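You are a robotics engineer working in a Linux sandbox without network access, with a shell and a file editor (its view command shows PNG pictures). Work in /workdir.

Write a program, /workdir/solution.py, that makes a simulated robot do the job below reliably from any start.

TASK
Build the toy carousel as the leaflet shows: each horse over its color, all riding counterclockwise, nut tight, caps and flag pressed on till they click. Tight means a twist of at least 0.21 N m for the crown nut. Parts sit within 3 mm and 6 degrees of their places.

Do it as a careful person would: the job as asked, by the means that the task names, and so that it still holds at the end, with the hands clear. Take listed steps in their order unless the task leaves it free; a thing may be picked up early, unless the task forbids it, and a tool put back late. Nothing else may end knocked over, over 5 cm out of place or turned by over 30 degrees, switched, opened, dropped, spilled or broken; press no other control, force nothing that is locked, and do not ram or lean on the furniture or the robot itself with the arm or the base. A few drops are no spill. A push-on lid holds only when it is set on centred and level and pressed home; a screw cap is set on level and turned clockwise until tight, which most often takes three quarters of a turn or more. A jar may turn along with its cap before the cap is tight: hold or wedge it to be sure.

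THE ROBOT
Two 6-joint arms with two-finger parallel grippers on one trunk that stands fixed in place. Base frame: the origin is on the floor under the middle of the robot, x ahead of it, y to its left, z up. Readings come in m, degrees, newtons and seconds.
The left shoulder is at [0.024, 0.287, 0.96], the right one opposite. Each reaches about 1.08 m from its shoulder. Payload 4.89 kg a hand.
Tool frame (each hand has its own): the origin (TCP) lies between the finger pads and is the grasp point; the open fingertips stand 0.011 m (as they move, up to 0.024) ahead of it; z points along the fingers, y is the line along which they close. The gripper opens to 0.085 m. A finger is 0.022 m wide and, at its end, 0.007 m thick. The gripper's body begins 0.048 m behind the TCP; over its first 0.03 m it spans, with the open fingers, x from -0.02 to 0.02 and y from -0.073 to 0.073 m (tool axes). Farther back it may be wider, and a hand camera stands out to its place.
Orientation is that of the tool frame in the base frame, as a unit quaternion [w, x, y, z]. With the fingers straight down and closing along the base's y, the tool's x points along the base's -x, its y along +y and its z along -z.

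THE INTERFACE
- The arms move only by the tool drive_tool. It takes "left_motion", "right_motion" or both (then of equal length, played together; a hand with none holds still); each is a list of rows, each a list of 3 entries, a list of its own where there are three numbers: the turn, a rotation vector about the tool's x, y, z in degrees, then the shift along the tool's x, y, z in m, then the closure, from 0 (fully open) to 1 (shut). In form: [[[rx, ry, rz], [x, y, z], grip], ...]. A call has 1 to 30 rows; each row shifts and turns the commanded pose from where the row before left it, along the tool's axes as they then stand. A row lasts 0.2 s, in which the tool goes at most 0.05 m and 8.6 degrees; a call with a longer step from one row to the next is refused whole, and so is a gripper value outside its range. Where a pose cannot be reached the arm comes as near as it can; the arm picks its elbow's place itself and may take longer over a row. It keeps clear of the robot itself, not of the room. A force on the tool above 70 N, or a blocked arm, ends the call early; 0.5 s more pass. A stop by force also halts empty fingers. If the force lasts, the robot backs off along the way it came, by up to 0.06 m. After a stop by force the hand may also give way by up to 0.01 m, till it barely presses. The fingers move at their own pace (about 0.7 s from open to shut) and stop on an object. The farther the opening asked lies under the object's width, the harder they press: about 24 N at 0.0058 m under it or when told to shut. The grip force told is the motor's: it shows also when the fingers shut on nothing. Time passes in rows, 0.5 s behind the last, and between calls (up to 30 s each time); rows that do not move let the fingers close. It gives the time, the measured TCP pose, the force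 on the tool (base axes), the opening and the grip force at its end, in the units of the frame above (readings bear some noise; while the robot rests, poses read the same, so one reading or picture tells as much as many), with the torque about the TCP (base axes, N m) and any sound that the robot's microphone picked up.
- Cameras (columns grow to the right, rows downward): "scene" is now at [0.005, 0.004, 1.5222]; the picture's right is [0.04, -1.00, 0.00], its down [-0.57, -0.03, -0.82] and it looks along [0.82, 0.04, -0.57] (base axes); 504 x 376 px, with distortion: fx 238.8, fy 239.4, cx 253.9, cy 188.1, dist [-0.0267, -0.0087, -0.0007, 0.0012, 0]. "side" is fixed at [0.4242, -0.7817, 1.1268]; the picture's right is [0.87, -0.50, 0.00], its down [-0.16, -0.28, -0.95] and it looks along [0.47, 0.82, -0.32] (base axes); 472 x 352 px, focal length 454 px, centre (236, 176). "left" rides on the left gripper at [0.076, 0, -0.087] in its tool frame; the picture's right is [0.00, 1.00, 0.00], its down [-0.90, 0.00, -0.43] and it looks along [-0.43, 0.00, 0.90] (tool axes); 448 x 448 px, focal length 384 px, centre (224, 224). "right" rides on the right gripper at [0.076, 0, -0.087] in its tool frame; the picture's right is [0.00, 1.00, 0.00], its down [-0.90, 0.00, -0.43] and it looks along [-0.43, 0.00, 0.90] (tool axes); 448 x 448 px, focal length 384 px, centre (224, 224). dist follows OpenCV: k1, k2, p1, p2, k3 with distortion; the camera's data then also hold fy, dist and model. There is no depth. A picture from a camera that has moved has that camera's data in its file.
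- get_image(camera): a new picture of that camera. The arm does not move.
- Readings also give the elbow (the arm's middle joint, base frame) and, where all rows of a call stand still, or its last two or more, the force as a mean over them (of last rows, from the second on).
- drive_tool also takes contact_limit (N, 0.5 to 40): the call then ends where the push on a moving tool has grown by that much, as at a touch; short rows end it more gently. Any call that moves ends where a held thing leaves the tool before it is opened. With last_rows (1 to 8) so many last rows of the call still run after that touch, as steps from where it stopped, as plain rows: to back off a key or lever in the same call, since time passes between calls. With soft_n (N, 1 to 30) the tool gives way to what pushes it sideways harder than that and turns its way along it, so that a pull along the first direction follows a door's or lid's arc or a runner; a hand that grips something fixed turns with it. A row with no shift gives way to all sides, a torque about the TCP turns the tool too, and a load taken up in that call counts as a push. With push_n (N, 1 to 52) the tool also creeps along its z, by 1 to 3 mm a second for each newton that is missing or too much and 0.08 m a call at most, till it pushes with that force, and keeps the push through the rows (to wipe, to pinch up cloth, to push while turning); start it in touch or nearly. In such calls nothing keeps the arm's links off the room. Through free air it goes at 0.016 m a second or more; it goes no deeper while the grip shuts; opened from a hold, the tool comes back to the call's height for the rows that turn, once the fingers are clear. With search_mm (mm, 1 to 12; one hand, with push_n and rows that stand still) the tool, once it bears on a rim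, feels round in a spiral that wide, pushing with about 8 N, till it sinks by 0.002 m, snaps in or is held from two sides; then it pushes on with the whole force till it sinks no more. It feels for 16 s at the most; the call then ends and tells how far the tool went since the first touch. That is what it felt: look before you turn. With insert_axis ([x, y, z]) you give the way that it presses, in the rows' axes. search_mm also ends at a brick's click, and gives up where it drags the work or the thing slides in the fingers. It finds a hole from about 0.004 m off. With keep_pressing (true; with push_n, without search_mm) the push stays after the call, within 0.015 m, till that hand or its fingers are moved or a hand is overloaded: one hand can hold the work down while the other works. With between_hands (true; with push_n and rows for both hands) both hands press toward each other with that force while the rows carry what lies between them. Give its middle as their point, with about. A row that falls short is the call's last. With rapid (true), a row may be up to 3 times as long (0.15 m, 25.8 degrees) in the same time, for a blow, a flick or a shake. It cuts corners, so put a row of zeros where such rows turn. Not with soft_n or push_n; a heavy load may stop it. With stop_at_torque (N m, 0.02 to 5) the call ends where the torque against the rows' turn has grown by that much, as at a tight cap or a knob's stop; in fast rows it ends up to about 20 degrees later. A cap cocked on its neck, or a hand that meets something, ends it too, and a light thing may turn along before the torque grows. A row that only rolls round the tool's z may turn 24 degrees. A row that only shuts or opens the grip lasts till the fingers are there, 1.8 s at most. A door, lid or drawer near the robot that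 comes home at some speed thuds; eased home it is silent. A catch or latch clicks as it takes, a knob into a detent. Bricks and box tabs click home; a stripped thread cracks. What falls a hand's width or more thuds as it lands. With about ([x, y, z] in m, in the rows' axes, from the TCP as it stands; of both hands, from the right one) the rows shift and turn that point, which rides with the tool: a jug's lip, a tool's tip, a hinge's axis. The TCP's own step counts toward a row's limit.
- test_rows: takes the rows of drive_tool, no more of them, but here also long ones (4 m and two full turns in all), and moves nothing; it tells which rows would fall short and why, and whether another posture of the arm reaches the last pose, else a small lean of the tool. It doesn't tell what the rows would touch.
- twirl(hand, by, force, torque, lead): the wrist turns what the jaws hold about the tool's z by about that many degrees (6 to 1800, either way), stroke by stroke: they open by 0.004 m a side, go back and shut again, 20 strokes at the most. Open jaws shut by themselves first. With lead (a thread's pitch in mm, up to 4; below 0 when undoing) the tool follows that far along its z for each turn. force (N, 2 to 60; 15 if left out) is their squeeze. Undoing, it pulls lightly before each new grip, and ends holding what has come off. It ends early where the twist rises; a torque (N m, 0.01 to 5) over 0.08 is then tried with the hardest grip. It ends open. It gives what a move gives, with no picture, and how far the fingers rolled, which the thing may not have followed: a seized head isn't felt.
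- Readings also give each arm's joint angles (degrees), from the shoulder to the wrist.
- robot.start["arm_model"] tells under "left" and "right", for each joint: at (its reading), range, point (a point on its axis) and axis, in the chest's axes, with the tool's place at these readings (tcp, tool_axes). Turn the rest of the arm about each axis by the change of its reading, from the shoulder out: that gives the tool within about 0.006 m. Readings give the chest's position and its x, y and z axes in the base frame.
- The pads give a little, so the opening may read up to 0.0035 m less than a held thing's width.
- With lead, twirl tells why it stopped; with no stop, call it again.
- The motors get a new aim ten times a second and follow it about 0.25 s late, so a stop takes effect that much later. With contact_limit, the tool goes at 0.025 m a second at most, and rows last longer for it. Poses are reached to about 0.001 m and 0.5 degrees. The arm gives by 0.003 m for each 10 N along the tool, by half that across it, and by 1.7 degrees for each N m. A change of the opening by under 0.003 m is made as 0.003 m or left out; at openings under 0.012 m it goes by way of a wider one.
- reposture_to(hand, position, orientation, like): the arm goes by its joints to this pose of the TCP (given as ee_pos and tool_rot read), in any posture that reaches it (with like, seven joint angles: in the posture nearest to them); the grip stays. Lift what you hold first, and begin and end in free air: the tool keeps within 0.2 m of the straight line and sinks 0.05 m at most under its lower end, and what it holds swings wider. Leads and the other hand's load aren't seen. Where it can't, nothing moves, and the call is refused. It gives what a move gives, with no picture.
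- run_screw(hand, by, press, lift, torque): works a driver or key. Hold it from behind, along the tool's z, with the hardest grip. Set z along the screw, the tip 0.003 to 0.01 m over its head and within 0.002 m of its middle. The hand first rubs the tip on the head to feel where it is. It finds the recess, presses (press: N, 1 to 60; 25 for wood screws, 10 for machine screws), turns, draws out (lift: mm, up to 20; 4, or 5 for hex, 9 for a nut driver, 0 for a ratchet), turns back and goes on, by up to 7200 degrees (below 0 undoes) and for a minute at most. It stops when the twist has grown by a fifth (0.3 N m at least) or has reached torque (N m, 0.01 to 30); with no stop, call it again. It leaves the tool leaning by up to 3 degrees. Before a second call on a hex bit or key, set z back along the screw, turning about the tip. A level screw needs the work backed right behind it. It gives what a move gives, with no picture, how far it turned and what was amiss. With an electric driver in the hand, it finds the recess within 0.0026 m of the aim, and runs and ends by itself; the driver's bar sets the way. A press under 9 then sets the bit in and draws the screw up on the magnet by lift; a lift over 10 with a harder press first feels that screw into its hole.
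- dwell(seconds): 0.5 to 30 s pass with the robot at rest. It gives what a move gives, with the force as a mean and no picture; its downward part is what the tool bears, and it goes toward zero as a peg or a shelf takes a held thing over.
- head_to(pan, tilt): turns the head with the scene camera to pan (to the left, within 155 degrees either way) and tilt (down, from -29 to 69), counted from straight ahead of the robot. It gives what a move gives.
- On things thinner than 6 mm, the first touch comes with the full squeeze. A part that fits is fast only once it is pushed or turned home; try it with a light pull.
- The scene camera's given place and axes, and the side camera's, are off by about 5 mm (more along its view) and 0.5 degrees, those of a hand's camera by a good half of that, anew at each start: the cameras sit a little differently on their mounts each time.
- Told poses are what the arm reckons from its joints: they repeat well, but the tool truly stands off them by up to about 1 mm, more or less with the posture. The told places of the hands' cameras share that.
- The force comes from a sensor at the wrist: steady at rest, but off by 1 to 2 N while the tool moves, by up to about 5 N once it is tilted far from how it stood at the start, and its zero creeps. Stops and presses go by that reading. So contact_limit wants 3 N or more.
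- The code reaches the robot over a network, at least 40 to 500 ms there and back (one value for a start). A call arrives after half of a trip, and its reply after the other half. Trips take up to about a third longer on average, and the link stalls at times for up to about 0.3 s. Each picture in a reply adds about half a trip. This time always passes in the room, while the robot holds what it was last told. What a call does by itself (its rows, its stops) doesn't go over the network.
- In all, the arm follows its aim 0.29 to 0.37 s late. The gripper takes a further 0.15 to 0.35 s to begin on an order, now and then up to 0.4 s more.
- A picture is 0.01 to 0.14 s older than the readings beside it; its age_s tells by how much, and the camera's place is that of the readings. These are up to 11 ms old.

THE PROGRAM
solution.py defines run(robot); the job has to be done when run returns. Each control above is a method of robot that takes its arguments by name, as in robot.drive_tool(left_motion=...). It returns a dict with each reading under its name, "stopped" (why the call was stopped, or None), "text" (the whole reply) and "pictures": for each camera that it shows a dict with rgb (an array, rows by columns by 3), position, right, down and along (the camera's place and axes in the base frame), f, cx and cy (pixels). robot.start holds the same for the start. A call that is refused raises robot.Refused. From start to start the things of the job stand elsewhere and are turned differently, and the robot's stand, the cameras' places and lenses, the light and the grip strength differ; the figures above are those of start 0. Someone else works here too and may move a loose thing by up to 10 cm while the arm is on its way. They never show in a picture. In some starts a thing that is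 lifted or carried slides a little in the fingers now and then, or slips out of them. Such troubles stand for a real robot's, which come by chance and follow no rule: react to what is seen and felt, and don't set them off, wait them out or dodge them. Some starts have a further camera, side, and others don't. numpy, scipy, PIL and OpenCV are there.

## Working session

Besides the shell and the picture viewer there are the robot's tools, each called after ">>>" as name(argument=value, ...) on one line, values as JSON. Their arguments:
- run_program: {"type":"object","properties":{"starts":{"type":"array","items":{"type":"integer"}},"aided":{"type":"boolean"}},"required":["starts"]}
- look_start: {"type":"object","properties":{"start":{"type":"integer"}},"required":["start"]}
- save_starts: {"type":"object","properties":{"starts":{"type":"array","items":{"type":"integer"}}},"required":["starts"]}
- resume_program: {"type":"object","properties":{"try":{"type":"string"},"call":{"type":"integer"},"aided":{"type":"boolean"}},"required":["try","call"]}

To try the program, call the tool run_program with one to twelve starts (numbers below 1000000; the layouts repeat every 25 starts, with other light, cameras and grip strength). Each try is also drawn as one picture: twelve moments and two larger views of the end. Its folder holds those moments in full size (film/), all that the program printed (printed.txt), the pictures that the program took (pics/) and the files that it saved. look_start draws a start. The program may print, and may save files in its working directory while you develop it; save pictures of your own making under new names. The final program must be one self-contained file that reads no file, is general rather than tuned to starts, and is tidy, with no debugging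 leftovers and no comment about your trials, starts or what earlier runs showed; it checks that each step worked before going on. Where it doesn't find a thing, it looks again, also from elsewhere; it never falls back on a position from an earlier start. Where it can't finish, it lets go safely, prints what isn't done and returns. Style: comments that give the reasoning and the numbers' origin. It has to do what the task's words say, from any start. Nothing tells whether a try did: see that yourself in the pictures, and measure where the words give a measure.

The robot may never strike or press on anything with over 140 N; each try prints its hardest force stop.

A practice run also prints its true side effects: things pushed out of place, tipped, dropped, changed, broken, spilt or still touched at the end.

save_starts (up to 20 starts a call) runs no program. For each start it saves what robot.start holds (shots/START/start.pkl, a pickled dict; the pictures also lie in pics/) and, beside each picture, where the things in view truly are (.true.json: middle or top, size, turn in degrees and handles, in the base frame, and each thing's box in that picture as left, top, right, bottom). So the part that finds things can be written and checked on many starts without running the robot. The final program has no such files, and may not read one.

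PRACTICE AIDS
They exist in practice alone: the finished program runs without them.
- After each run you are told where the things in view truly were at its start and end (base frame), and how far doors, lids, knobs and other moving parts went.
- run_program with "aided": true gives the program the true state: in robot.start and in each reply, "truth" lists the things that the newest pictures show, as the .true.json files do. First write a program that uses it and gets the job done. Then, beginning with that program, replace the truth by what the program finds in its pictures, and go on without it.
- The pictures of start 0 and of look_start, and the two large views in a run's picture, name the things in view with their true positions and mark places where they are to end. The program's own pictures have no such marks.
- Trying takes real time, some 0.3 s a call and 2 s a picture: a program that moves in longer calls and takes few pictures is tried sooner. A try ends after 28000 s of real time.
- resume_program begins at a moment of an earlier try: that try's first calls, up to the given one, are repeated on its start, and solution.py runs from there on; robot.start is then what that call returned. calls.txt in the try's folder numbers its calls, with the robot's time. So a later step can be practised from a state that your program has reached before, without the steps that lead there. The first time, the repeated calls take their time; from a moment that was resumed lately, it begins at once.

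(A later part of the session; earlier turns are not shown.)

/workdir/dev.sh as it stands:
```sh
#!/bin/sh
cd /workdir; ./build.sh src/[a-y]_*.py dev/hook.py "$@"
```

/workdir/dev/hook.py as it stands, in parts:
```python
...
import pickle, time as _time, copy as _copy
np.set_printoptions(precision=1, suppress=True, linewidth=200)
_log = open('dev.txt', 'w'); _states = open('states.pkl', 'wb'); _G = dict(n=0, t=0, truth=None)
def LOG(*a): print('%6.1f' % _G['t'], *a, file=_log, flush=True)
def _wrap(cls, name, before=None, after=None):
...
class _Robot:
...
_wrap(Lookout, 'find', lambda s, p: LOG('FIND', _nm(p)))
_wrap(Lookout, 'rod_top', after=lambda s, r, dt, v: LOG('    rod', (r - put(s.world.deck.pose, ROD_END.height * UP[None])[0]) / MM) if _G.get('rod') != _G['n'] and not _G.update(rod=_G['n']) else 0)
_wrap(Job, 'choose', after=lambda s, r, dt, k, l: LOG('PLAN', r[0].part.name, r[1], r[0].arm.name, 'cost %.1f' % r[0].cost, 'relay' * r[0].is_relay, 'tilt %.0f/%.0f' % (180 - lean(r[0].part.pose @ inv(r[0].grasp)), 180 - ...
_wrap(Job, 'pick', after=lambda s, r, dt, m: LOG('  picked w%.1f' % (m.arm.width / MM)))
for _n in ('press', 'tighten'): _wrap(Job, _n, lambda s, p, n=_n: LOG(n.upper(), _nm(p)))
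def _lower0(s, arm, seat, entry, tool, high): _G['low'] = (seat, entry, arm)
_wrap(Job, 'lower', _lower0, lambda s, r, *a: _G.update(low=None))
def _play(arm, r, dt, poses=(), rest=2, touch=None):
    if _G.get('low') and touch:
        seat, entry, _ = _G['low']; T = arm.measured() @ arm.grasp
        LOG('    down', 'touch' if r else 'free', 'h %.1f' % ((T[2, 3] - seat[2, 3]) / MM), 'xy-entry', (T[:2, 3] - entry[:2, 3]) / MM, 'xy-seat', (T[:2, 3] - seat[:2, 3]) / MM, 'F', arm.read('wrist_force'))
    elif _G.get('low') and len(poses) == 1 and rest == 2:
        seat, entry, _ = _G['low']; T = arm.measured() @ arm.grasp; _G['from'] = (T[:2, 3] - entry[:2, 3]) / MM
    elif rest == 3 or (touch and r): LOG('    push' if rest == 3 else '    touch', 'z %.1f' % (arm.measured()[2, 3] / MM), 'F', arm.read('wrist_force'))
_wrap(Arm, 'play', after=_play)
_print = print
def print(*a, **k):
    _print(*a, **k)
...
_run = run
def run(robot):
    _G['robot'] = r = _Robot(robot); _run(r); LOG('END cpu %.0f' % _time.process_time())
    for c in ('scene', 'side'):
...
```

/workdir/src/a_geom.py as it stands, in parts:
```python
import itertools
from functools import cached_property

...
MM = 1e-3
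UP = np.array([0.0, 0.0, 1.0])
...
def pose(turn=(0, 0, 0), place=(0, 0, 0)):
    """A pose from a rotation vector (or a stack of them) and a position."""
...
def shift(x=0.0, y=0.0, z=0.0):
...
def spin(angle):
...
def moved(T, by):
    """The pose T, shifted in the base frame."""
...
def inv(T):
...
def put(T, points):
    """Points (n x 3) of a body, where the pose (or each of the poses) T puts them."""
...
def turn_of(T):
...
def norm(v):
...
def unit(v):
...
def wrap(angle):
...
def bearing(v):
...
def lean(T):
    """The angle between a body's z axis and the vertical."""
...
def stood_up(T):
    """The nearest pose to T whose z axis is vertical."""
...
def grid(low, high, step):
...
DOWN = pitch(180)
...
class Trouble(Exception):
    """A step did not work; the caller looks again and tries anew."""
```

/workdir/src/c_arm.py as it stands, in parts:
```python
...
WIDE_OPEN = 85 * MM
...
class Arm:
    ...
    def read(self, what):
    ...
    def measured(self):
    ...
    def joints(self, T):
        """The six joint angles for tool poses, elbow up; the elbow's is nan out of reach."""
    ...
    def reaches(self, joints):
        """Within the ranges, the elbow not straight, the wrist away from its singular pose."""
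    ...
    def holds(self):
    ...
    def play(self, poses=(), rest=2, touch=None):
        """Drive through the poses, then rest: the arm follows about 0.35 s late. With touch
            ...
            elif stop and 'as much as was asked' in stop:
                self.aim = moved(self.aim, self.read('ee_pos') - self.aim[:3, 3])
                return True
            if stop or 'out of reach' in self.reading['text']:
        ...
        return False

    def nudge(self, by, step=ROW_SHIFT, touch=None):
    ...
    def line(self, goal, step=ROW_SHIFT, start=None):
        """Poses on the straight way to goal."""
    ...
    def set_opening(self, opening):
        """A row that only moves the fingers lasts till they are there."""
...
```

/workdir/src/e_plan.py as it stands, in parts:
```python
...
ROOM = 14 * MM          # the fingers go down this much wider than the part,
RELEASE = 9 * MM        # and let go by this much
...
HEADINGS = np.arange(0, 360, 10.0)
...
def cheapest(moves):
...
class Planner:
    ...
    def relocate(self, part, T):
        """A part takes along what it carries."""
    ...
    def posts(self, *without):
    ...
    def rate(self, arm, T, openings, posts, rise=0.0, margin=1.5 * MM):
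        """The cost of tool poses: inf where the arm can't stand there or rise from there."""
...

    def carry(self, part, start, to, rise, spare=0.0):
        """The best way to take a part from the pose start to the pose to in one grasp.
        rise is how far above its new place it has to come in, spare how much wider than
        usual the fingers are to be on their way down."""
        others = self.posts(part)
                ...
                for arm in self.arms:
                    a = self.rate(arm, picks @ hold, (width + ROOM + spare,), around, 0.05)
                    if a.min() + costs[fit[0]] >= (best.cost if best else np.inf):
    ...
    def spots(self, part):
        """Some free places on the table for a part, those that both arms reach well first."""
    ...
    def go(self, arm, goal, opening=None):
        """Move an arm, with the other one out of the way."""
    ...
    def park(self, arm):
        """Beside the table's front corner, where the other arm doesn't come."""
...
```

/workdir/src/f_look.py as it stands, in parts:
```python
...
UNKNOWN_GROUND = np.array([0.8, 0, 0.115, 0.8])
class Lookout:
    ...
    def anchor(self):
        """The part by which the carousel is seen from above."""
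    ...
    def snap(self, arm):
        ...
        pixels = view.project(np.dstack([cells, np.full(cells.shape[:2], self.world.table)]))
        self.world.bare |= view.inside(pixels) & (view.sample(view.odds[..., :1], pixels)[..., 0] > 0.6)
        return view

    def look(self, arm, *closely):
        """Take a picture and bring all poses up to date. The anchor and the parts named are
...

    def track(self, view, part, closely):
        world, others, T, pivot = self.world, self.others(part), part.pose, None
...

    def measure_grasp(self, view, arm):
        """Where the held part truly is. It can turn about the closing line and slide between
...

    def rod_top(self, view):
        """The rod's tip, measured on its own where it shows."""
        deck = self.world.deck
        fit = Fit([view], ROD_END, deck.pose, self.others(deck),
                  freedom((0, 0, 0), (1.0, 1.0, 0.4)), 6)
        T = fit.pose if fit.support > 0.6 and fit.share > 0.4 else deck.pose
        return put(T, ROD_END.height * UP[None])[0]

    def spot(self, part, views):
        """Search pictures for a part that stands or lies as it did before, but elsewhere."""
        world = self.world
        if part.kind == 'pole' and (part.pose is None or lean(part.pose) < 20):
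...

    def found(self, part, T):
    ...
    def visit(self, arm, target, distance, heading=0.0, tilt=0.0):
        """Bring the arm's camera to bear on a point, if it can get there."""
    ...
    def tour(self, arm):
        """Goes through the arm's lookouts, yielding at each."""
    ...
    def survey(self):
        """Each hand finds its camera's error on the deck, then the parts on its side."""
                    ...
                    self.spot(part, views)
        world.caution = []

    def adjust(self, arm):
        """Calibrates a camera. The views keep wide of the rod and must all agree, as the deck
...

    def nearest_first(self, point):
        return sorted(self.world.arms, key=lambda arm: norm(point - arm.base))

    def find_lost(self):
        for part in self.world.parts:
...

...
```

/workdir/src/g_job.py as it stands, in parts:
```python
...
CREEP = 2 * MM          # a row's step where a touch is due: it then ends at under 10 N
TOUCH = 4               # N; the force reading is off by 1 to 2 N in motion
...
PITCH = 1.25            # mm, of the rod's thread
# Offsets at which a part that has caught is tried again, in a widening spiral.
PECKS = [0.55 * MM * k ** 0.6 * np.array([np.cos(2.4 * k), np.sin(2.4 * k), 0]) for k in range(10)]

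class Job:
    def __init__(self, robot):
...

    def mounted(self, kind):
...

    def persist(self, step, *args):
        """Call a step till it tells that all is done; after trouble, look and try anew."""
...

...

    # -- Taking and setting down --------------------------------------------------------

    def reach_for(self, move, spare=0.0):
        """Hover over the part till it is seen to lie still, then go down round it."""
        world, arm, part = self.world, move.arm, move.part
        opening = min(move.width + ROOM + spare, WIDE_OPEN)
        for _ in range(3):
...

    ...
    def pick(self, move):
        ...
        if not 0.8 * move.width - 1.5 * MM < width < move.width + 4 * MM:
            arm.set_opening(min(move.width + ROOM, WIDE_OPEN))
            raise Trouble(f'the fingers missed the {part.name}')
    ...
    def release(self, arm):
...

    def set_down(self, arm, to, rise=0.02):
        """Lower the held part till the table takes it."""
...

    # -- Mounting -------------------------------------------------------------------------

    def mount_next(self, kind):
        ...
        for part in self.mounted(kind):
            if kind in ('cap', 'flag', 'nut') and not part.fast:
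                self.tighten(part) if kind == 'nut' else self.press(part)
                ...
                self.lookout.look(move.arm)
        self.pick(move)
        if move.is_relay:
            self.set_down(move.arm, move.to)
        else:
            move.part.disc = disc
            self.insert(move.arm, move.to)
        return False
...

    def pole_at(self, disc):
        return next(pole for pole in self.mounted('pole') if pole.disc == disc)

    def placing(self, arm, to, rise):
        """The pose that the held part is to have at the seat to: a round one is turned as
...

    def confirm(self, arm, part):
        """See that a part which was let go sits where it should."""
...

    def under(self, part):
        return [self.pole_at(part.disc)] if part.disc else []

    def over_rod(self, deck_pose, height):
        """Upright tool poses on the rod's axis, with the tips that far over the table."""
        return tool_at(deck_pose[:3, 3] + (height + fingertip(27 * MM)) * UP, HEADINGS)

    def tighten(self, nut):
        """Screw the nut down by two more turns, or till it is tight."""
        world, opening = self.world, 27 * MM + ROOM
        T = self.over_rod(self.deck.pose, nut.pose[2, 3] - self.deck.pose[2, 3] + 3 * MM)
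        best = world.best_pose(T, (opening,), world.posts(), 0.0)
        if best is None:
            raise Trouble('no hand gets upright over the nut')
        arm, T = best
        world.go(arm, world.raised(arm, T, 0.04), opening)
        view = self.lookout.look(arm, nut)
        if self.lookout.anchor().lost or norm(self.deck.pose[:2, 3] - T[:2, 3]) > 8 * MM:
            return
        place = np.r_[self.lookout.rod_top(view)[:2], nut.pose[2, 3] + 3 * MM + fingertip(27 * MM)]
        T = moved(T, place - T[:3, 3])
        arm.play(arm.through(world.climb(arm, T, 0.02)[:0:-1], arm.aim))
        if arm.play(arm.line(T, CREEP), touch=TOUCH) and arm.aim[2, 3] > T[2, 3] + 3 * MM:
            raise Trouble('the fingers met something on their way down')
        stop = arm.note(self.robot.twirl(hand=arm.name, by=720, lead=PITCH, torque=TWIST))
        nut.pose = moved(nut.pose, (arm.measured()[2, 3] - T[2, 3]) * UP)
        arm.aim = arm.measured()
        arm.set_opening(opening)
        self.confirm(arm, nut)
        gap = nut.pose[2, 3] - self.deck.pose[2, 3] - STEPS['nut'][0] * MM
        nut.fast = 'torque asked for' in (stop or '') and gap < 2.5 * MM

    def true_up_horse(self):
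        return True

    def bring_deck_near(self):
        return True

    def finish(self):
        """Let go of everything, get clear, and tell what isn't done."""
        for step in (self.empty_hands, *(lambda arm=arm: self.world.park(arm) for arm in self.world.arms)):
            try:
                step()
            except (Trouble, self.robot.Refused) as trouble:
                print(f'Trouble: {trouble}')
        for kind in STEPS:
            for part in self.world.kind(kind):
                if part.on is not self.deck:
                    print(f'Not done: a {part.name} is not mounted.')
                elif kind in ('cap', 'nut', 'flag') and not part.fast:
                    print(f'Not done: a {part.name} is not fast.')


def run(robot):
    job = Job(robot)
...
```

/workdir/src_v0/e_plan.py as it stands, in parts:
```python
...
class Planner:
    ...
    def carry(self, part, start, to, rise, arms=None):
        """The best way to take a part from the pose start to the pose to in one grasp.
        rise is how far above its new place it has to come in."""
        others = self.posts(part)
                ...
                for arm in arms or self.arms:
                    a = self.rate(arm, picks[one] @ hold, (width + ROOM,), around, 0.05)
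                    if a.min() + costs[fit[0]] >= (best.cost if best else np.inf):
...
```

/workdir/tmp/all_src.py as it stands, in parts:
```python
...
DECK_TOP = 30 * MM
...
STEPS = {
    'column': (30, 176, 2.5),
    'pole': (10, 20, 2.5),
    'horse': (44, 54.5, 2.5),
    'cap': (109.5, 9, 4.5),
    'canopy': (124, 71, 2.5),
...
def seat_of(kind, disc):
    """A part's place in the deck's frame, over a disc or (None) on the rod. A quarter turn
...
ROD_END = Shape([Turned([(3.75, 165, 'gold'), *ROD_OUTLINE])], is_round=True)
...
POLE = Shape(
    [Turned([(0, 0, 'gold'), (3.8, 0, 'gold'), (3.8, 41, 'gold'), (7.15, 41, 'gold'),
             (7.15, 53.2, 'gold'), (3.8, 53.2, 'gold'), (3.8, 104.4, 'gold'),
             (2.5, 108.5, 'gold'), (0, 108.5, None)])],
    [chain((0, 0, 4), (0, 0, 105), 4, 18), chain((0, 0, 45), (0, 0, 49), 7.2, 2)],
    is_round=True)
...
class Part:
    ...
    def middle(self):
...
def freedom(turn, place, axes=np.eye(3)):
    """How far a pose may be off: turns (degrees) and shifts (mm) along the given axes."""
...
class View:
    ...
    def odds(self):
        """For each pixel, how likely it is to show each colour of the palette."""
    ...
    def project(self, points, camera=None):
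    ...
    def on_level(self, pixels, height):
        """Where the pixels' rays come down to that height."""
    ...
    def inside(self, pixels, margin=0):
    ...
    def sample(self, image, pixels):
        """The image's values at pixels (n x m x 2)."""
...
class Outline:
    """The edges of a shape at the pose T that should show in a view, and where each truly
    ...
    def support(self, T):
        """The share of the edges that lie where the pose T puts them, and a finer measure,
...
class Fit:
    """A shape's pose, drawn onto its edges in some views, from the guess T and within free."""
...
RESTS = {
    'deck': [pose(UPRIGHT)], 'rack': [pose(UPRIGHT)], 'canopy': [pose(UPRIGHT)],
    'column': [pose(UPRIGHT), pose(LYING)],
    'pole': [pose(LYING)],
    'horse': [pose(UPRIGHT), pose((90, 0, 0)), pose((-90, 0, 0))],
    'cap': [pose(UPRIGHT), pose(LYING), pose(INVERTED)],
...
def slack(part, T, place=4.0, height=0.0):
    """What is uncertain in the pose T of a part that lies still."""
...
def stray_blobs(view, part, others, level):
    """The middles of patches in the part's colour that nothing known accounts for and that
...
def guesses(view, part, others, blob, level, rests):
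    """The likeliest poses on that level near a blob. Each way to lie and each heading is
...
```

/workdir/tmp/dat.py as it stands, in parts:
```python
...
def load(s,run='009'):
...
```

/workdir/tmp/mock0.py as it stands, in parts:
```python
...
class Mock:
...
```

View /workdir/tmp/a.png

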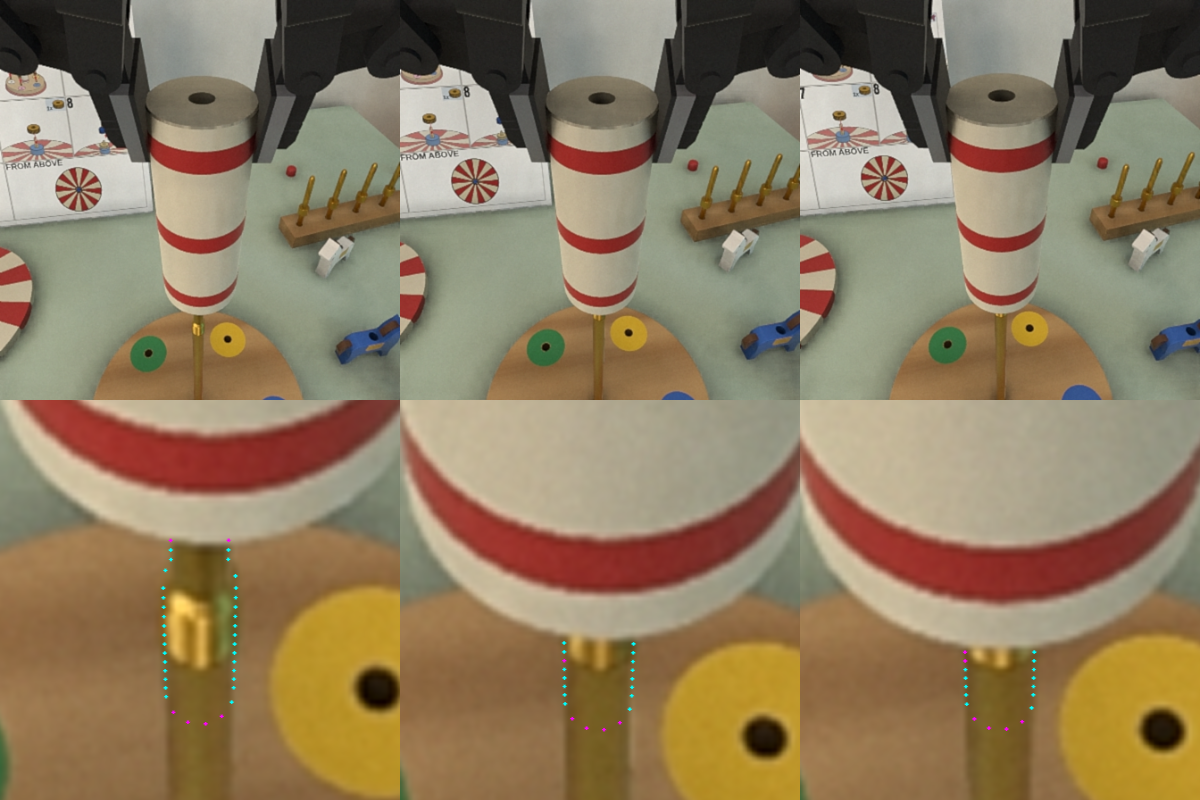

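```bash
cd /workdir; python - <<'EOF'
def sub(f,a,b,n=1):
    s=open(f).read(); assert s.count(a)>=1,(f,a); open(f,'w').write(s.replace(a,b) if n==0 else s.replace(a,b,n))
def between(f,a,b,new):
    s=open(f).read(); i=s.index(a); j=s.index(b,i) if b else len(s); open(f,'w').write(s[:i]+new+s[j:])
sub('src/c_arm.py','''                self.aim = moved(self.aim, self.read('ee_pos') - self.aim[:3, 3])
                return True''','''                # The commanded pose stays on its line, as far along as the tool got.
                ahead = self.read('ee_pos') - poses[:, :3, 3]
                row, way = norm(ahead).argmin(), unit(ahead[0] - ahead[-1])
                self.aim = moved(poses[row], way * (ahead[row] @ way))
                return True''')
f='src/f_look.py'
sub(f,'''        self.world.bare |= view.inside(pixels) & (view.sample(view.odds[..., :1], pixels)[..., 0] > 0.6)
''','''        is_table = view.sample(view.odds[..., :1], pixels)[..., 0] > 0.6
        self.world.bare |= view.inside(pixels) & is_table
''')
between(f,"    def track(self","    def measure_grasp",'''    def refit(self, view, part, T, reach=16):
        """The part's fit near T, with the play that it has where it is."""
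        world, others, pivot = self.world, self.others(part), None
        if part is self.anchor():
            # The height is left a little free, so that the errors of arm and camera are the
            # same for the carousel as for the part in the hand.
            T = moved(T, (world.table - world.deck.pose[2, 3]) * UP)
            free = slack(part, T, 3, 0.8)
        elif T[2, 3] < world.table + 2 * MM or lean(T) > 20:
            free = slack(part, T, 4, 0)
        elif part.kind == 'pole':
            # A pole leans in its hole, about the middle of its 20 mm in there.
            free, pivot = freedom((1.3, 1.3, 0), (0.3, 0.3, 0.5)), T[:3, 3] + 10 * MM * UP
        else:
            free = slack(part, T, 1.5, 2)
        # A horse on its pole can swing all the way round.
        swings = part.kind == 'horse' and T[2, 3] > world.table + DECK_TOP + 5 * MM
        fits = []
        for turn in sorted(range(-150, 181, 30), key=abs) if swings else [0]:
            fits.append(Fit([view], part.shape, T @ spin(turn), others, free, reach, pivot))
            if fits[-1].support > 0.6 or fits[0].share < 0.4:
                break
        return max(fits, key=lambda fit: fit.agreement)

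    def track(self, view, part, closely):
        world = self.world
        if not closely:
            outline = Outline(view, part.shape, part.pose, self.others(part), 4)
            if outline.share < 0.6 or outline.support(part.pose)[0] > 0.45:
                return
        fit = view.fits[part] = self.refit(view, part, part.pose, 16 if closely else 10)
        if part is self.anchor():
            if fit.count > 50 and fit.support > 0.5:
                world.relocate(world.deck, fit.pose @ inv(part.pose) @ world.deck.pose)
            elif fit.count > 50:
                part.lost = True
        elif fit.support > 0.55 and fit.share > 0.3:
            world.relocate(part, fit.pose)
        elif fit.support < 0.35 and fit.share > 0.5 and fit.count > 20:
            part.lost = part.on is not world.deck

''')
between(f,"    def rod_top(","    def spot(",'''    def rod_top(self, view):
        """The rod's tip. The canopy has some play on the rod, so where it stands in for the
        deck the tip is measured on its own."""
        T = self.world.deck.pose
        if view and self.world.canopy.on:
            fit = Fit([view], ROD_END, T, self.others(self.world.deck),
                      freedom((0, 0, 0), (0.7, 0.7, 0.4)), 6)
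            T = fit.pose if fit.support > 0.6 and fit.count > 20 else T
        return put(T, ROD_END.height * UP[None])[0]

''')
between(f,"    def find_lost(",None,'''    def find_lost(self, *kinds):
        """Find the carousel, what has fallen, and the parts of the kinds named. Other lost
        things are given a wide berth till they turn up."""
        for part in sorted(self.world.parts, key=lambda part: not part.fallen):
            if part.lost and (part.fallen or part is self.anchor() or part.kind in kinds):
                self.world.caution = [UNKNOWN_GROUND + (0, 0, self.world.table, 0)]
                try:
                    self.find(part)
                finally:
                    self.world.caution = []

    def show(self, point, distance, heading, tilt):
        """The arm that was brought to look at a point; None if neither can."""
        for arm in sorted(self.world.arms, key=lambda arm: norm(point - arm.base)):
            if self.visit(arm, point, distance, heading, tilt):
                return arm
        return None

    def find(self, part):
        """Look for a part round where it was, from several sides, then all over the table."""
        def sights():
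            if part.pose is not None:
                near = np.r_[part.middle()[:2], self.world.table + 0.03]
                for heading, tilt in ((0, -10), (70, 0), (-70, 0), (0, 20)):
                    yield self.show(near, 0.33, heading, tilt)
            for arm in self.world.arms:
                yield from (arm for _ in self.tour(arm))

        for arm in filter(None, sights()):
            view = self.look(arm)
            if part.lost and (part.fallen or part.kind == 'pole') and not self.is_seated(part, view):
                self.examine(part, view)
            if not part.lost:
                return
        raise Trouble(f'the {part.name} was not found')

    def is_seated(self, part, view):
        """A part that slipped when it was on its pin already has slid down to its seat."""
        deck = self.world.deck
        if part.kind not in STEPS or norm(part.pose[:2, 3] - deck.pose[:2, 3]) > 0.1:
            return False
        fit = self.refit(view, part, deck.pose @ seat_of(part.kind, part.disc))
        if fit.support > 0.6 and fit.share > 0.4:
            self.found(part, fit.pose)
            part.on, deck.lost = deck, False
        return not part.lost

    def examine(self, part, view):
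        """A fallen part may lie in any way, on the table or on the deck. One picture often
        can't tell how, so a likely patch of its colour is looked at from three sides."""
        world, others, rests = self.world, self.others(part), RESTS[part.kind]
        for blob in stray_blobs(view, part, others, world.table)[:4]:
            level = world.table + DECK_TOP
            if norm(view.on_level(blob, level + 0.01)[:2] - world.deck.pose[:2, 3]) > 0.1:
                level = world.table
            hints = [Fit([view], part.shape, T, others, slack(part, T, 6, 6), 10)
                     for T in guesses(view, part, others, blob, level, rests)]
            hints = [fit for fit in hints if fit.support > 0.4 and fit.ground > 0.4]
            if not hints:
                continue
            heart = put(max(hints, key=lambda fit: fit.agreement).pose, part.shape.heart[None])[0]
            arms = (self.show(heart, 0.2 + part.shape.radius, heading, tilt)
                    for heading, tilt in ((0, 0), (65, 15), (-65, 15)))
            views = [self.snap(arm) for arm in arms if arm]
            fits = [Fit(views, part.shape, T, others, freedom((8, 8, 8), (4, 4, 4)), 16)
                    for one in views[:2]
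                    for T in guesses(one, part, others, one.project(heart), level, rests)]
            best = max(fits, key=lambda fit: fit.agreement, default=None)
            if best and best.support > 0.55:
                self.found(part, best.pose)
                return
''')
between(f,"    def nearest_first(","    def find_lost(","")
sub(f,"        world.caution = []\n\n    def adjust","        self.find_lost('rack', *STEPS)\n        world.caution = []\n\n    def adjust")
sub('src/a_geom.py','import itertools\n','')

f='src/g_job.py'
between(f,"# Offsets at which","class Job",'''# Offsets for a part that has caught: a widening spiral whose steps cross its middle.
PECKS = np.array([k ** 0.6 * np.array([np.cos(2.6 * k), np.sin(2.6 * k), 0])
                  for k in range(10)]) * 0.55 * MM


''')
between(f,"    def persist(","    # -- Taking",'''    def persist(self, step, kind):
        """Call a step till it tells that all is done; after trouble, look and try anew."""
        troubles = 0
        for _ in range(40):
            try:
                self.empty_hands()
                self.lookout.find_lost(kind, 'rack' if kind == 'pole' else kind)
                if step(kind):
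                    return
            except (Trouble, self.robot.Refused) as trouble:
                troubles += 1
                print(f'Trouble: {trouble}')
                if troubles > 7:
                    raise
        raise Trouble('no headway')

    def build(self):
        self.lookout.survey()
        for kind in STEPS:
            # The deck can be carried by its rod only till the canopy is on.
            if kind in ('column', 'canopy'):
                self.persist(self.bring_near, 'deck')
            self.persist(self.mount_next, kind)
            if kind == 'horse':
                self.persist(self.true_up, kind)

''')
sub(f,"def reach_for(self, move, spare=0.0):","def reach_for(self, move):")
sub(f,"min(move.width + ROOM + spare, WIDE_OPEN)","min(move.width + ROOM, WIDE_OPEN)")
between(f,"    def set_down(","    # -- Mounting",'''    def put_down(self, arm, to):
        """Lower the held part till the table takes it."""
        world, part = self.world, arm.load
        to = moved(to, (world.table - put(to, part.shape.corners)[:, 2].min()) * UP)
        world.go(arm, moved(to @ inv(arm.grasp), 0.02 * UP))
        self.lookout.look(arm)
        T = to @ inv(arm.grasp)
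        arm.play(arm.line(moved(T, 0.02 * UP)))
        arm.play(arm.line(moved(T, -3 * MM * UP), CREEP), touch=TOUCH)
        self.release(arm)
        world.relocate(part, moved(part.pose, (to[2, 3] - part.pose[2, 3]) * UP))

    def put_away(self, arm):
        """Lay the held part on a free spot, as it was taken; a pole goes back in the rack."""
        world, part = self.world, arm.load
        was, holder = arm.origin
        if holder is world.rack and not holder.lost:
            world.go(arm, moved(was @ inv(arm.grasp), 0.03 * UP))
            view = self.lookout.look(arm)
            if self.lower(arm, was, moved(was, 19 * MM * UP), view.tool):
                self.release(arm)
                part.on = holder
                return
        T = stood_up(was) if lean(was) < 20 else was
        stops = [set_down(part.shape, spin(heading) @ T, spot)
                 for spot in world.spots(part) for heading in range(0, 360, 45)]
        cost = world.rate(arm, np.reshape(stops, (-1, 4, 4)) @ inv(arm.grasp),
                          (arm.width, arm.width + RELEASE), world.posts(), 0.03, -3 * MM)
        if not np.isfinite(cost).any():
            raise Trouble(f'there is no place to put the {part.name} down')
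        self.put_down(arm, stops[cost.argmin()])
        part.lost = part.fallen = part.kind == 'pole'

    def empty_hands(self):
        """After trouble: note what has fallen, and put away what is still held."""
        for arm in self.world.arms:
            part = arm.load
            if part and arm.holds():
                self.put_away(arm)
            elif part:
                T = arm.measured() @ arm.grasp
                T = set_down(part.shape, T, np.r_[T[:2, 3], self.world.table])
                self.world.relocate(part, T)
                arm.load, part.lost, part.fallen = None, True, part is not self.deck
                self.robot.dwell(seconds=2)     # it may still be rolling
                arm.set_opening(min(arm.width + RELEASE, WIDE_OPEN))

''')
sub(f,"self.set_down(move.arm, move.to)","self.put_down(move.arm, move.to)")
sub(f,'''        self.pick(move)
        if move.is_relay:''','''        self.pick(move)
        move.part.disc = disc
        if move.is_relay:''')
sub(f,'''            move.part.disc = disc
            self.insert''','''            self.insert''')
between(f,"    def placing(","    def confirm(",'''    def under(self, part):
        """The pole, if any, that a part goes on."""
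        return [pole for pole in self.mounted('pole') if pole.disc == part.disc and pole is not part]

    def target(self, part, to, view):
        """The held part's pose at its seat, and where it first meets the pin's tip or the
        hole. A round part keeps the heading of the pose to."""
        seat = self.deck.pose @ seat_of(part.kind, part.disc)
        if part.shape.is_round:
            seat = moved(to, seat[:3, 3] - to[:3, 3])
        if part.disc is None:
            seat = moved(seat, np.r_[self.lookout.rod_top(view)[:2] - seat[:2, 3], 0])
        entry = moved(seat, STEPS[part.kind][1] * MM * UP)
        for pole in self.under(part):
            entry[:2, 3] = put(pole.pose, POLE.height * UP[None])[0, :2]
        return seat, entry

    def hover(self, arm, to, gap, tolerance):
        """Hold the part that far over its entry and look, till it is seen to be there. Gives
        the seat, the entry and the tool's pose."""
        world, part = self.world, arm.load
        seat, entry = self.target(part, to, None)
        for _ in range(3):
            # If the carousel was moved, a round part may have to be turned to suit the arm.
            turns = wrap(HEADINGS) if part.shape.is_round else np.zeros(1)
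            cost = abs(turns) / 4 + world.rate(
                arm, seat @ spin(turns) @ inv(arm.grasp), (arm.width, arm.width + RELEASE),
                world.posts(*self.under(part)), entry[2, 3] - seat[2, 3], 0)
            if np.isinf(cost.min()):
                raise Trouble(f'the {part.name} does not get to its place as it is held')
            turn = spin(turns[cost.argmin()])
            T = moved(entry @ turn, gap * UP) @ inv(arm.grasp)
            if norm(T[:2, 3] - arm.aim[:2, 3]) < 0.01 and norm(turn_of(inv(T) @ arm.aim)) < 8:
                arm.play(arm.line(T, 0.01))
            else:
                world.go(arm, T)
            view = self.lookout.look(arm, *self.under(part))
            if self.lookout.anchor().lost:
                raise Trouble('the carousel is not where it was')
            seat, entry = self.target(part, seat @ turn, view)
            if norm(part.pose[:2, 3] - entry[:2, 3]) < tolerance and lean(part.pose) < tolerance / MM:
                break
        return seat, entry, view.tool

    def insert(self, arm, to):
        part, clicks = arm.load, arm.clicks
        for _ in range(3):
            # From 25 mm up the pin still shows past the part; the last look is from close by.
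            to = self.hover(arm, to, 25 * MM, 6 * MM)[0]
            seat, entry, tool = self.hover(arm, to, 5 * MM, 1.5 * MM)
            if self.lower(arm, seat, entry, tool):
                break
        else:
            raise Trouble(f'the {part.name} does not go on')
        self.release(arm)
        part.on, part.fast = self.deck, arm.clicks > clicks
        part.pose = moved(seat, (part.pose[2, 3] - seat[2, 3]) * UP)
        self.confirm(arm, part)

    def lower(self, arm, seat, entry, tool):
        """Slide the held part from entry down to its seat; True if it got there, else it is
        drawn back. The arm places it only to about 0.5 mm, and the fits are tighter."""
        kind, depth = arm.load.kind, entry[2, 3] - seat[2, 3]
        here = (tool @ arm.grasp)[:3, 3]
        start = moved(arm.aim, seat[:3, 3] - here)
        pecks = iter(PECKS * (1 if kind == 'pole' else 1.6))
        offset, height, limit = next(pecks), here[2] - seat[2, 3], TOUCH

        def at(level):
            # A leaning pole is met at its tip, and drawn upright on the way down.
            share = np.interp(level, (-3 * MM, max(depth - 7 * MM, 0)), (0, 1))
            return moved(start, np.r_[share * (entry[:2, 3] - seat[:2, 3]), level] + offset)

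        def sink(level, limit):
            steps = np.linspace(height, level, int(abs(height - level) / CREEP) + 2)[1:]
            arm.play([at(step) for step in steps], touch=limit)
            return (arm.measured() @ arm.grasp)[2, 3] - seat[2, 3]

        arm.play([at(height)])
        for _ in range(14):
            # Once well on its pin, a long part rubs with up to 8 N.
            rubs = depth > 0.03 and height < depth - 5 * MM
            goal = depth - 8 * MM if depth > 0.03 and not rubs else -3 * MM
            height = sink(goal, max(limit, 10) if rubs else limit)
            if height < STEPS[kind][2] * MM:
                return True
            if height < goal + 2 * MM:
                continue
            caught, is_on = height, height < depth - 3 * MM
            if is_on or kind == 'pole':
                # Rubbed to and fro under a light push, it drops as it crosses the middle.
                arm.play([moved(at(height - 1.5 * MM), by) for by in (*PECKS[1:8], 0 * UP)
                          for _ in range(2)])
                height = (arm.measured() @ arm.grasp)[2, 3] - seat[2, 3]
                arm.play([at(height)])
            if is_on:
                limit = min(limit + 4, 16)
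            elif height > caught - 0.8 * MM:
                height += 3 * MM
                arm.play([at(height)])
                offset = next(pecks, None)
                if offset is None:
                    break
                arm.play([at(height)])
        arm.nudge((depth + 25 * MM - height) * UP, 0.005)
        return False

''')
between(f,"    def under(self, part):\n        return [self.pole_at","    def over_rod","")
between(f,"    def pole_at(","    def under(","")
between(f,"    def true_up_horse(","    def finish(",'''    def true_up(self, kind):
        """Turn a horse on its pole, if one is over 3 degrees off. True when none is."""
        world, horses = self.world, self.mounted(kind)
        arm = self.lookout.show(self.deck.pose[:3, 3] + 0.07 * UP, 0.27, 0, -20)
        if arm:
            self.lookout.look(arm, *horses)
        for horse in horses:
            def error():
                return wrap(bearing((self.deck.pose @ seat_of(kind, horse.disc))[:2, 0])
                            - bearing(horse.pose[:2, 0]))

            move = abs(error()) > 3 and world.carry(horse, horse.pose, horse.pose @ spin(error()), 0)
            if move:
                arm = move.arm
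                self.reach_for(move)
                arm.set_opening(0)
                axis = shift(*horse.pose[:3, 3])
                turns = np.linspace(0, error(), int(abs(error()) / 4) + 2)[1:]
                arm.play(axis @ spin(turns) @ inv(axis) @ arm.aim)
                arm.set_opening(move.width + RELEASE)
                horse.pose = horse.pose @ spin(error())
                self.confirm(arm, horse)
                return False
        return True

    def bring_near(self, _):
        """The nut is turned with the hand upright over the rod. If the deck stands too far off
        for that, it is carried the least way that will do; small things in that way go first."""
        world, deck = self.world, self.deck

        def in_reach(T, elbow):
            poses = self.over_rod(T, ROD_END.height - 10 * MM)
            return any((arm.reaches(joints) & (joints[:, 2] > elbow)).any()
                       for arm in world.arms for joints in [arm.joints(poses)])

        def in_the_way(T):
            return [p for p in world.parts if p is not deck and p.on is None and p.pose is not None
                    and (norm(p.posts()[:, :2] - T[:2, 3]) - p.posts()[:, 3]).min() < 0.118]

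        def cost(T):
            far = norm(T[:2, 3] - deck.pose[:2, 3])
            return far + (far > 0.045) + sum(0.015 if p.shape.radius < 0.06 else 2
                                             for p in in_the_way(T))

        if in_reach(deck.pose, 15):
            return True
        places = [moved(deck.pose, np.r_[by, 0])
                  for by in grid((-0.16, -0.08), (0, 0.085), 0.008).reshape(-1, 2)]
        to = min((T for T in places if in_reach(T, 20)), key=cost, default=deck.pose)
        part, stops = deck, [to]
        for part in in_the_way(to)[:1]:
            world.caution = [deck.posts(to)]
            stops = [set_down(part.shape, part.pose, spot) for spot in world.spots(part)]
            world.caution = []
        move = cheapest(world.carry(part, part.pose, T, 0.03) for T in stops)
        if move is None or to is deck.pose:
            return True
        self.pick(move)
        self.put_down(move.arm, to if part is deck else move.to)
        return False

''')
between(f,"    def finish(","def run(",'''    def finish(self):
        """Let go of everything, get clear, and tell what isn't done."""
        try:
            self.empty_hands()
            for arm in self.world.arms:
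                self.world.park(arm)
        except (Trouble, self.robot.Refused) as trouble:
            print(f'Not done: getting the hands clear, as {trouble}.')
        for kind in STEPS:
            parts = self.world.kind(kind)
            left = [p for p in parts if p.on is not self.deck or kind in FASTENED and not p.fast]
            if left:
                print(f'Not done: {kind} ({len(left)} of {len(parts)}).')


''')
sub(f,"if kind in ('cap', 'flag', 'nut') and not part.fast","if kind in FASTENED and not part.fast")
sub(f,"# Offsets for a part","FASTENED = ('cap', 'nut', 'flag')\n# Offsets for a part")
f='src/e_plan.py'
sub(f,"def carry(self, part, start, to, rise, spare=0.0):","def carry(self, part, start, to, rise):")
sub(f,'''        rise is how far above its new place it has to come in, spare how much wider than
        usual the fingers are to be on their way down."""''','''        rise is how far above its new place it has to come in."""''')
sub(f,"(width + ROOM + spare,)","(width + ROOM,)")
f='dev/hook.py'
sub(f,"def _lower0(s, arm, seat, entry, tool, high):","def _lower0(s, arm, seat, entry, tool):")
sub(f,"_wrap(Job, 'pick',","_wrap(Job, 'put_down', lambda s, a, to: LOG('  PUT DOWN', a.load.name, to[:3, 3] / MM)); _wrap(Job, 'true_up', after=lambda s, r, dt, k: LOG('TRUE UP', r)); _wrap(Job, 'pick',")
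sub(f,"if _G.get('rod') != _G['n'] and","if v and s.world.canopy.on and _G.get('rod') != _G['n'] and")
sub(f,"    elif _G.get('low') and len(poses) == 1 and rest == 2:\n        seat, entry, _ = _G['low']; T = arm.measured() @ arm.grasp; _G['from'] = (T[:2, 3] - entry[:2, 3]) / MM\n",
"    elif _G.get('low') and len(poses) == 16:\n        seat, entry, _ = _G['low']; T = arm.measured() @ arm.grasp; LOG('    wiggle h %.1f' % ((T[2, 3] - seat[2, 3]) / MM), 'F', arm.read('wrist_force'))\n")
sub(f,"        seat, entry, _ = _G['low']; T = arm.measured() @ arm.grasp\n        LOG('    down'","        seat, entry, _ = _G['low']; T = arm.measured() @ arm.grasp\n        LOG('    down%d' % touch")
sub(f,"    _G['robot'] = r = _Robot(robot); _run(r); LOG('END cpu %.0f' % _time.process_time())","    _G['robot'] = r = _Robot(robot); _run(r); LOG('END cpu %.0f' % _time.process_time())")
sub(f,"LOG(*a): print(","LOG(*a): _print(")
sub(f,"_print = print\ndef print","def print")
sub(f,"np.set_printoptions(","_print = print\nnp.set_printoptions(")
EOF
./dev.sh
```

```text
2005 solution.py
```

>>> run_program(starts=[27,28], aided=true)

```text
start 27: the program ran to its end; ended at 477 s after 215 calls; force stops 0; side effects: none; picture: runs/012_start27/film.png
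truly, at the start (base frame, m): carousel deck middle [0.848, 0.044, 0.843], turned 0.0 degrees; center column middle [0.651, 0.036, 0.792], turned 39.0 degrees; horse pole middle [0.928, -0.14, 0.799], turned 179.0 degrees; carousel horse middle [0.704, -0.144, 0.772], turned -106.0 degrees; horse pole middle [0.927, -0.188, 0.799], turned 179.0 degrees; carousel horse middle [0.808, -0.132, 0.772], turned -96.0 degrees; horse pole middle [0.926, -0.236, 0.799], turned 179.0 degrees; carousel horse middle [0.738, -0.263, 0.772], turned 76.0 degrees; horse pole middle [0.925, -0.284, 0.799], turned 179.0 degrees; carousel horse middle [0.803, -0.35, 0.772], turned -81.0 degrees; horse pole middle [0.924, -0.332, 0.799], turned 179.0 degrees; carousel horse middle [0.864, -0.293, 0.772], turned 69.0 degrees; striped canopy middle [0.827, 0.373, 0.768], turned 115.0 degrees; pole cap middle [0.652, -0.055, 0.748], turned -124.0 degrees; pole cap middle [0.636, -0.338, 0.748], turned -84.0 degrees; pole cap middle [0.989, -0.095, 0.748], turned 178.0 degrees
truly, at the end (base frame, m): carousel deck middle [0.846, 0.045, 0.843], turned 1.0 degrees; center column middle [0.846, 0.046, 0.822], turned 31.0 degrees; horse pole middle [0.915, 0.024, 0.804], turned -167.0 degrees; carousel horse middle [0.849, -0.026, 0.817], turned 1.0 degrees; horse pole middle [0.803, 0.103, 0.804], turned -123.0 degrees; carousel horse middle [0.808, -0.132, 0.772], turned -96.0 degrees; horse pole middle [0.778, 0.021, 0.804], turned -161.0 degrees; carousel horse middle [0.887, 0.104, 0.817], turned 145.0 degrees; horse pole middle [0.887, 0.105, 0.804], turned -165.0 degrees; carousel horse middle [0.803, 0.104, 0.816], turned -143.0 degrees; horse pole middle [0.848, -0.026, 0.804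], turned -159.0 degrees; carousel horse middle [0.778, 0.02, 0.817], turned -71.0 degrees; striped canopy middle [0.827, 0.373, 0.768], turned 115.0 degrees; pole cap middle [0.652, -0.055, 0.748], turned -124.0 degrees; pole cap middle [0.636, -0.338, 0.748], turned -84.0 degrees; pole cap middle [0.989, -0.095, 0.748], turned 178.0 degrees
Trouble: no way was found to bring a horse to its place
Trouble: no way was found to bring a horse to its place
Trouble: no way was found to bring a horse to its place
Trouble: no way was found to bring a horse to its place
Trouble: no way was found to bring a horse to its place
Trouble: no way was found to bring a horse to its place
Trouble: no way was found to bring a horse to its place
Trouble: no way was found to bring a horse to its place
Giving up: no way was found to bring a horse to its place
Not done: horse (1 of 5).
Not done: cap (5 of 5).
Not done: canopy (1 of 1).
Not done: nut (1 of 1).
Not done: flag (1 of 1).

start 28: the program ran to its end; ended at 2153 s after 998 calls; force stops 0; side effects: none; picture: runs/012_start28/film.png
truly, at the start (base frame, m): carousel deck middle [0.807, 0.089, 0.843], turned -76.0 degrees; center column middle [0.693, 0.315, 0.792], turned -60.0 degrees; horse pole middle [0.937, -0.101, 0.799], turned 168.0 degrees; carousel horse middle [0.633, -0.065, 0.772], turned -65.0 degrees; horse pole middle [0.927, -0.148, 0.799], turned 168.0 degrees; carousel horse middle [0.745, -0.098, 0.772], turned -62.0 degrees; horse pole middle [0.916, -0.195, 0.799], turned 168.0 degrees; carousel horse middle [0.778, -0.188, 0.772], turned 130.0 degrees; horse pole middle [0.906, -0.241, 0.799], turned 168.0 degrees; carousel horse middle [0.823, -0.304, 0.772], turned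 -101.0 degrees; horse pole middle [0.896, -0.288, 0.799], turned 168.0 degrees; carousel horse middle [0.838, -0.201, 0.772], turned 93.0 degrees; striped canopy middle [0.856, 0.355, 0.768], turned -175.0 degrees; pole cap middle [0.596, 0.014, 0.748], turned -162.0 degrees; pole cap middle [0.665, -0.281, 0.748], turned 1.0 degrees; pole cap middle [0.604, 0.075, 0.748], turned 20.0 degrees
truly, at the end (base frame, m): carousel deck middle [0.805, 0.09, 0.843], turned -76.0 degrees; center column middle [0.805, 0.09, 0.822], turned -69.0 degrees; horse pole middle [0.736, 0.073, 0.804], turned 177.0 degrees; carousel horse middle [0.737, 0.073, 0.816], turned -76.0 degrees; horse pole middle [0.873, 0.065, 0.804], turned 177.0 degrees; carousel horse middle [0.804, 0.02, 0.817], turned -4.0 degrees; horse pole middle [0.852, 0.146, 0.804], turned 170.0 degrees; carousel horse middle [0.874, 0.066, 0.817], turned 68.0 degrees; horse pole middle [0.767, 0.152, 0.804], turned -138.0 degrees; carousel horse middle [0.852, 0.145, 0.816], turned 140.0 degrees; horse pole middle [0.803, 0.019, 0.804], turned -164.0 degrees; carousel horse middle [0.767, 0.152, 0.816], turned -148.0 degrees; striped canopy middle [0.856, 0.355, 0.768], turned -175.0 degrees; pole cap middle [0.875, 0.067, 0.857], turned -68.0 degrees; pole cap middle [0.805, 0.019, 0.857], turned -24.0 degrees; pole cap middle [0.852, 0.146, 0.857], turned 34.0 degrees
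Trouble: the pole does not go on
Trouble: the cap does not go on
Trouble: the cap did not click
Trouble: the cap does not go on
Trouble: the cap was not felt
Trouble: the cap was not felt
Trouble: the cap was not felt
Trouble: the cap was not felt
Trouble: the cap was not felt
Giving up: the cap was not felt
Not done: cap (1 of 5).
Not done: canopy (1 of 1).
Not done: nut (1 of 1).
Not done: flag (1 of 1).
```

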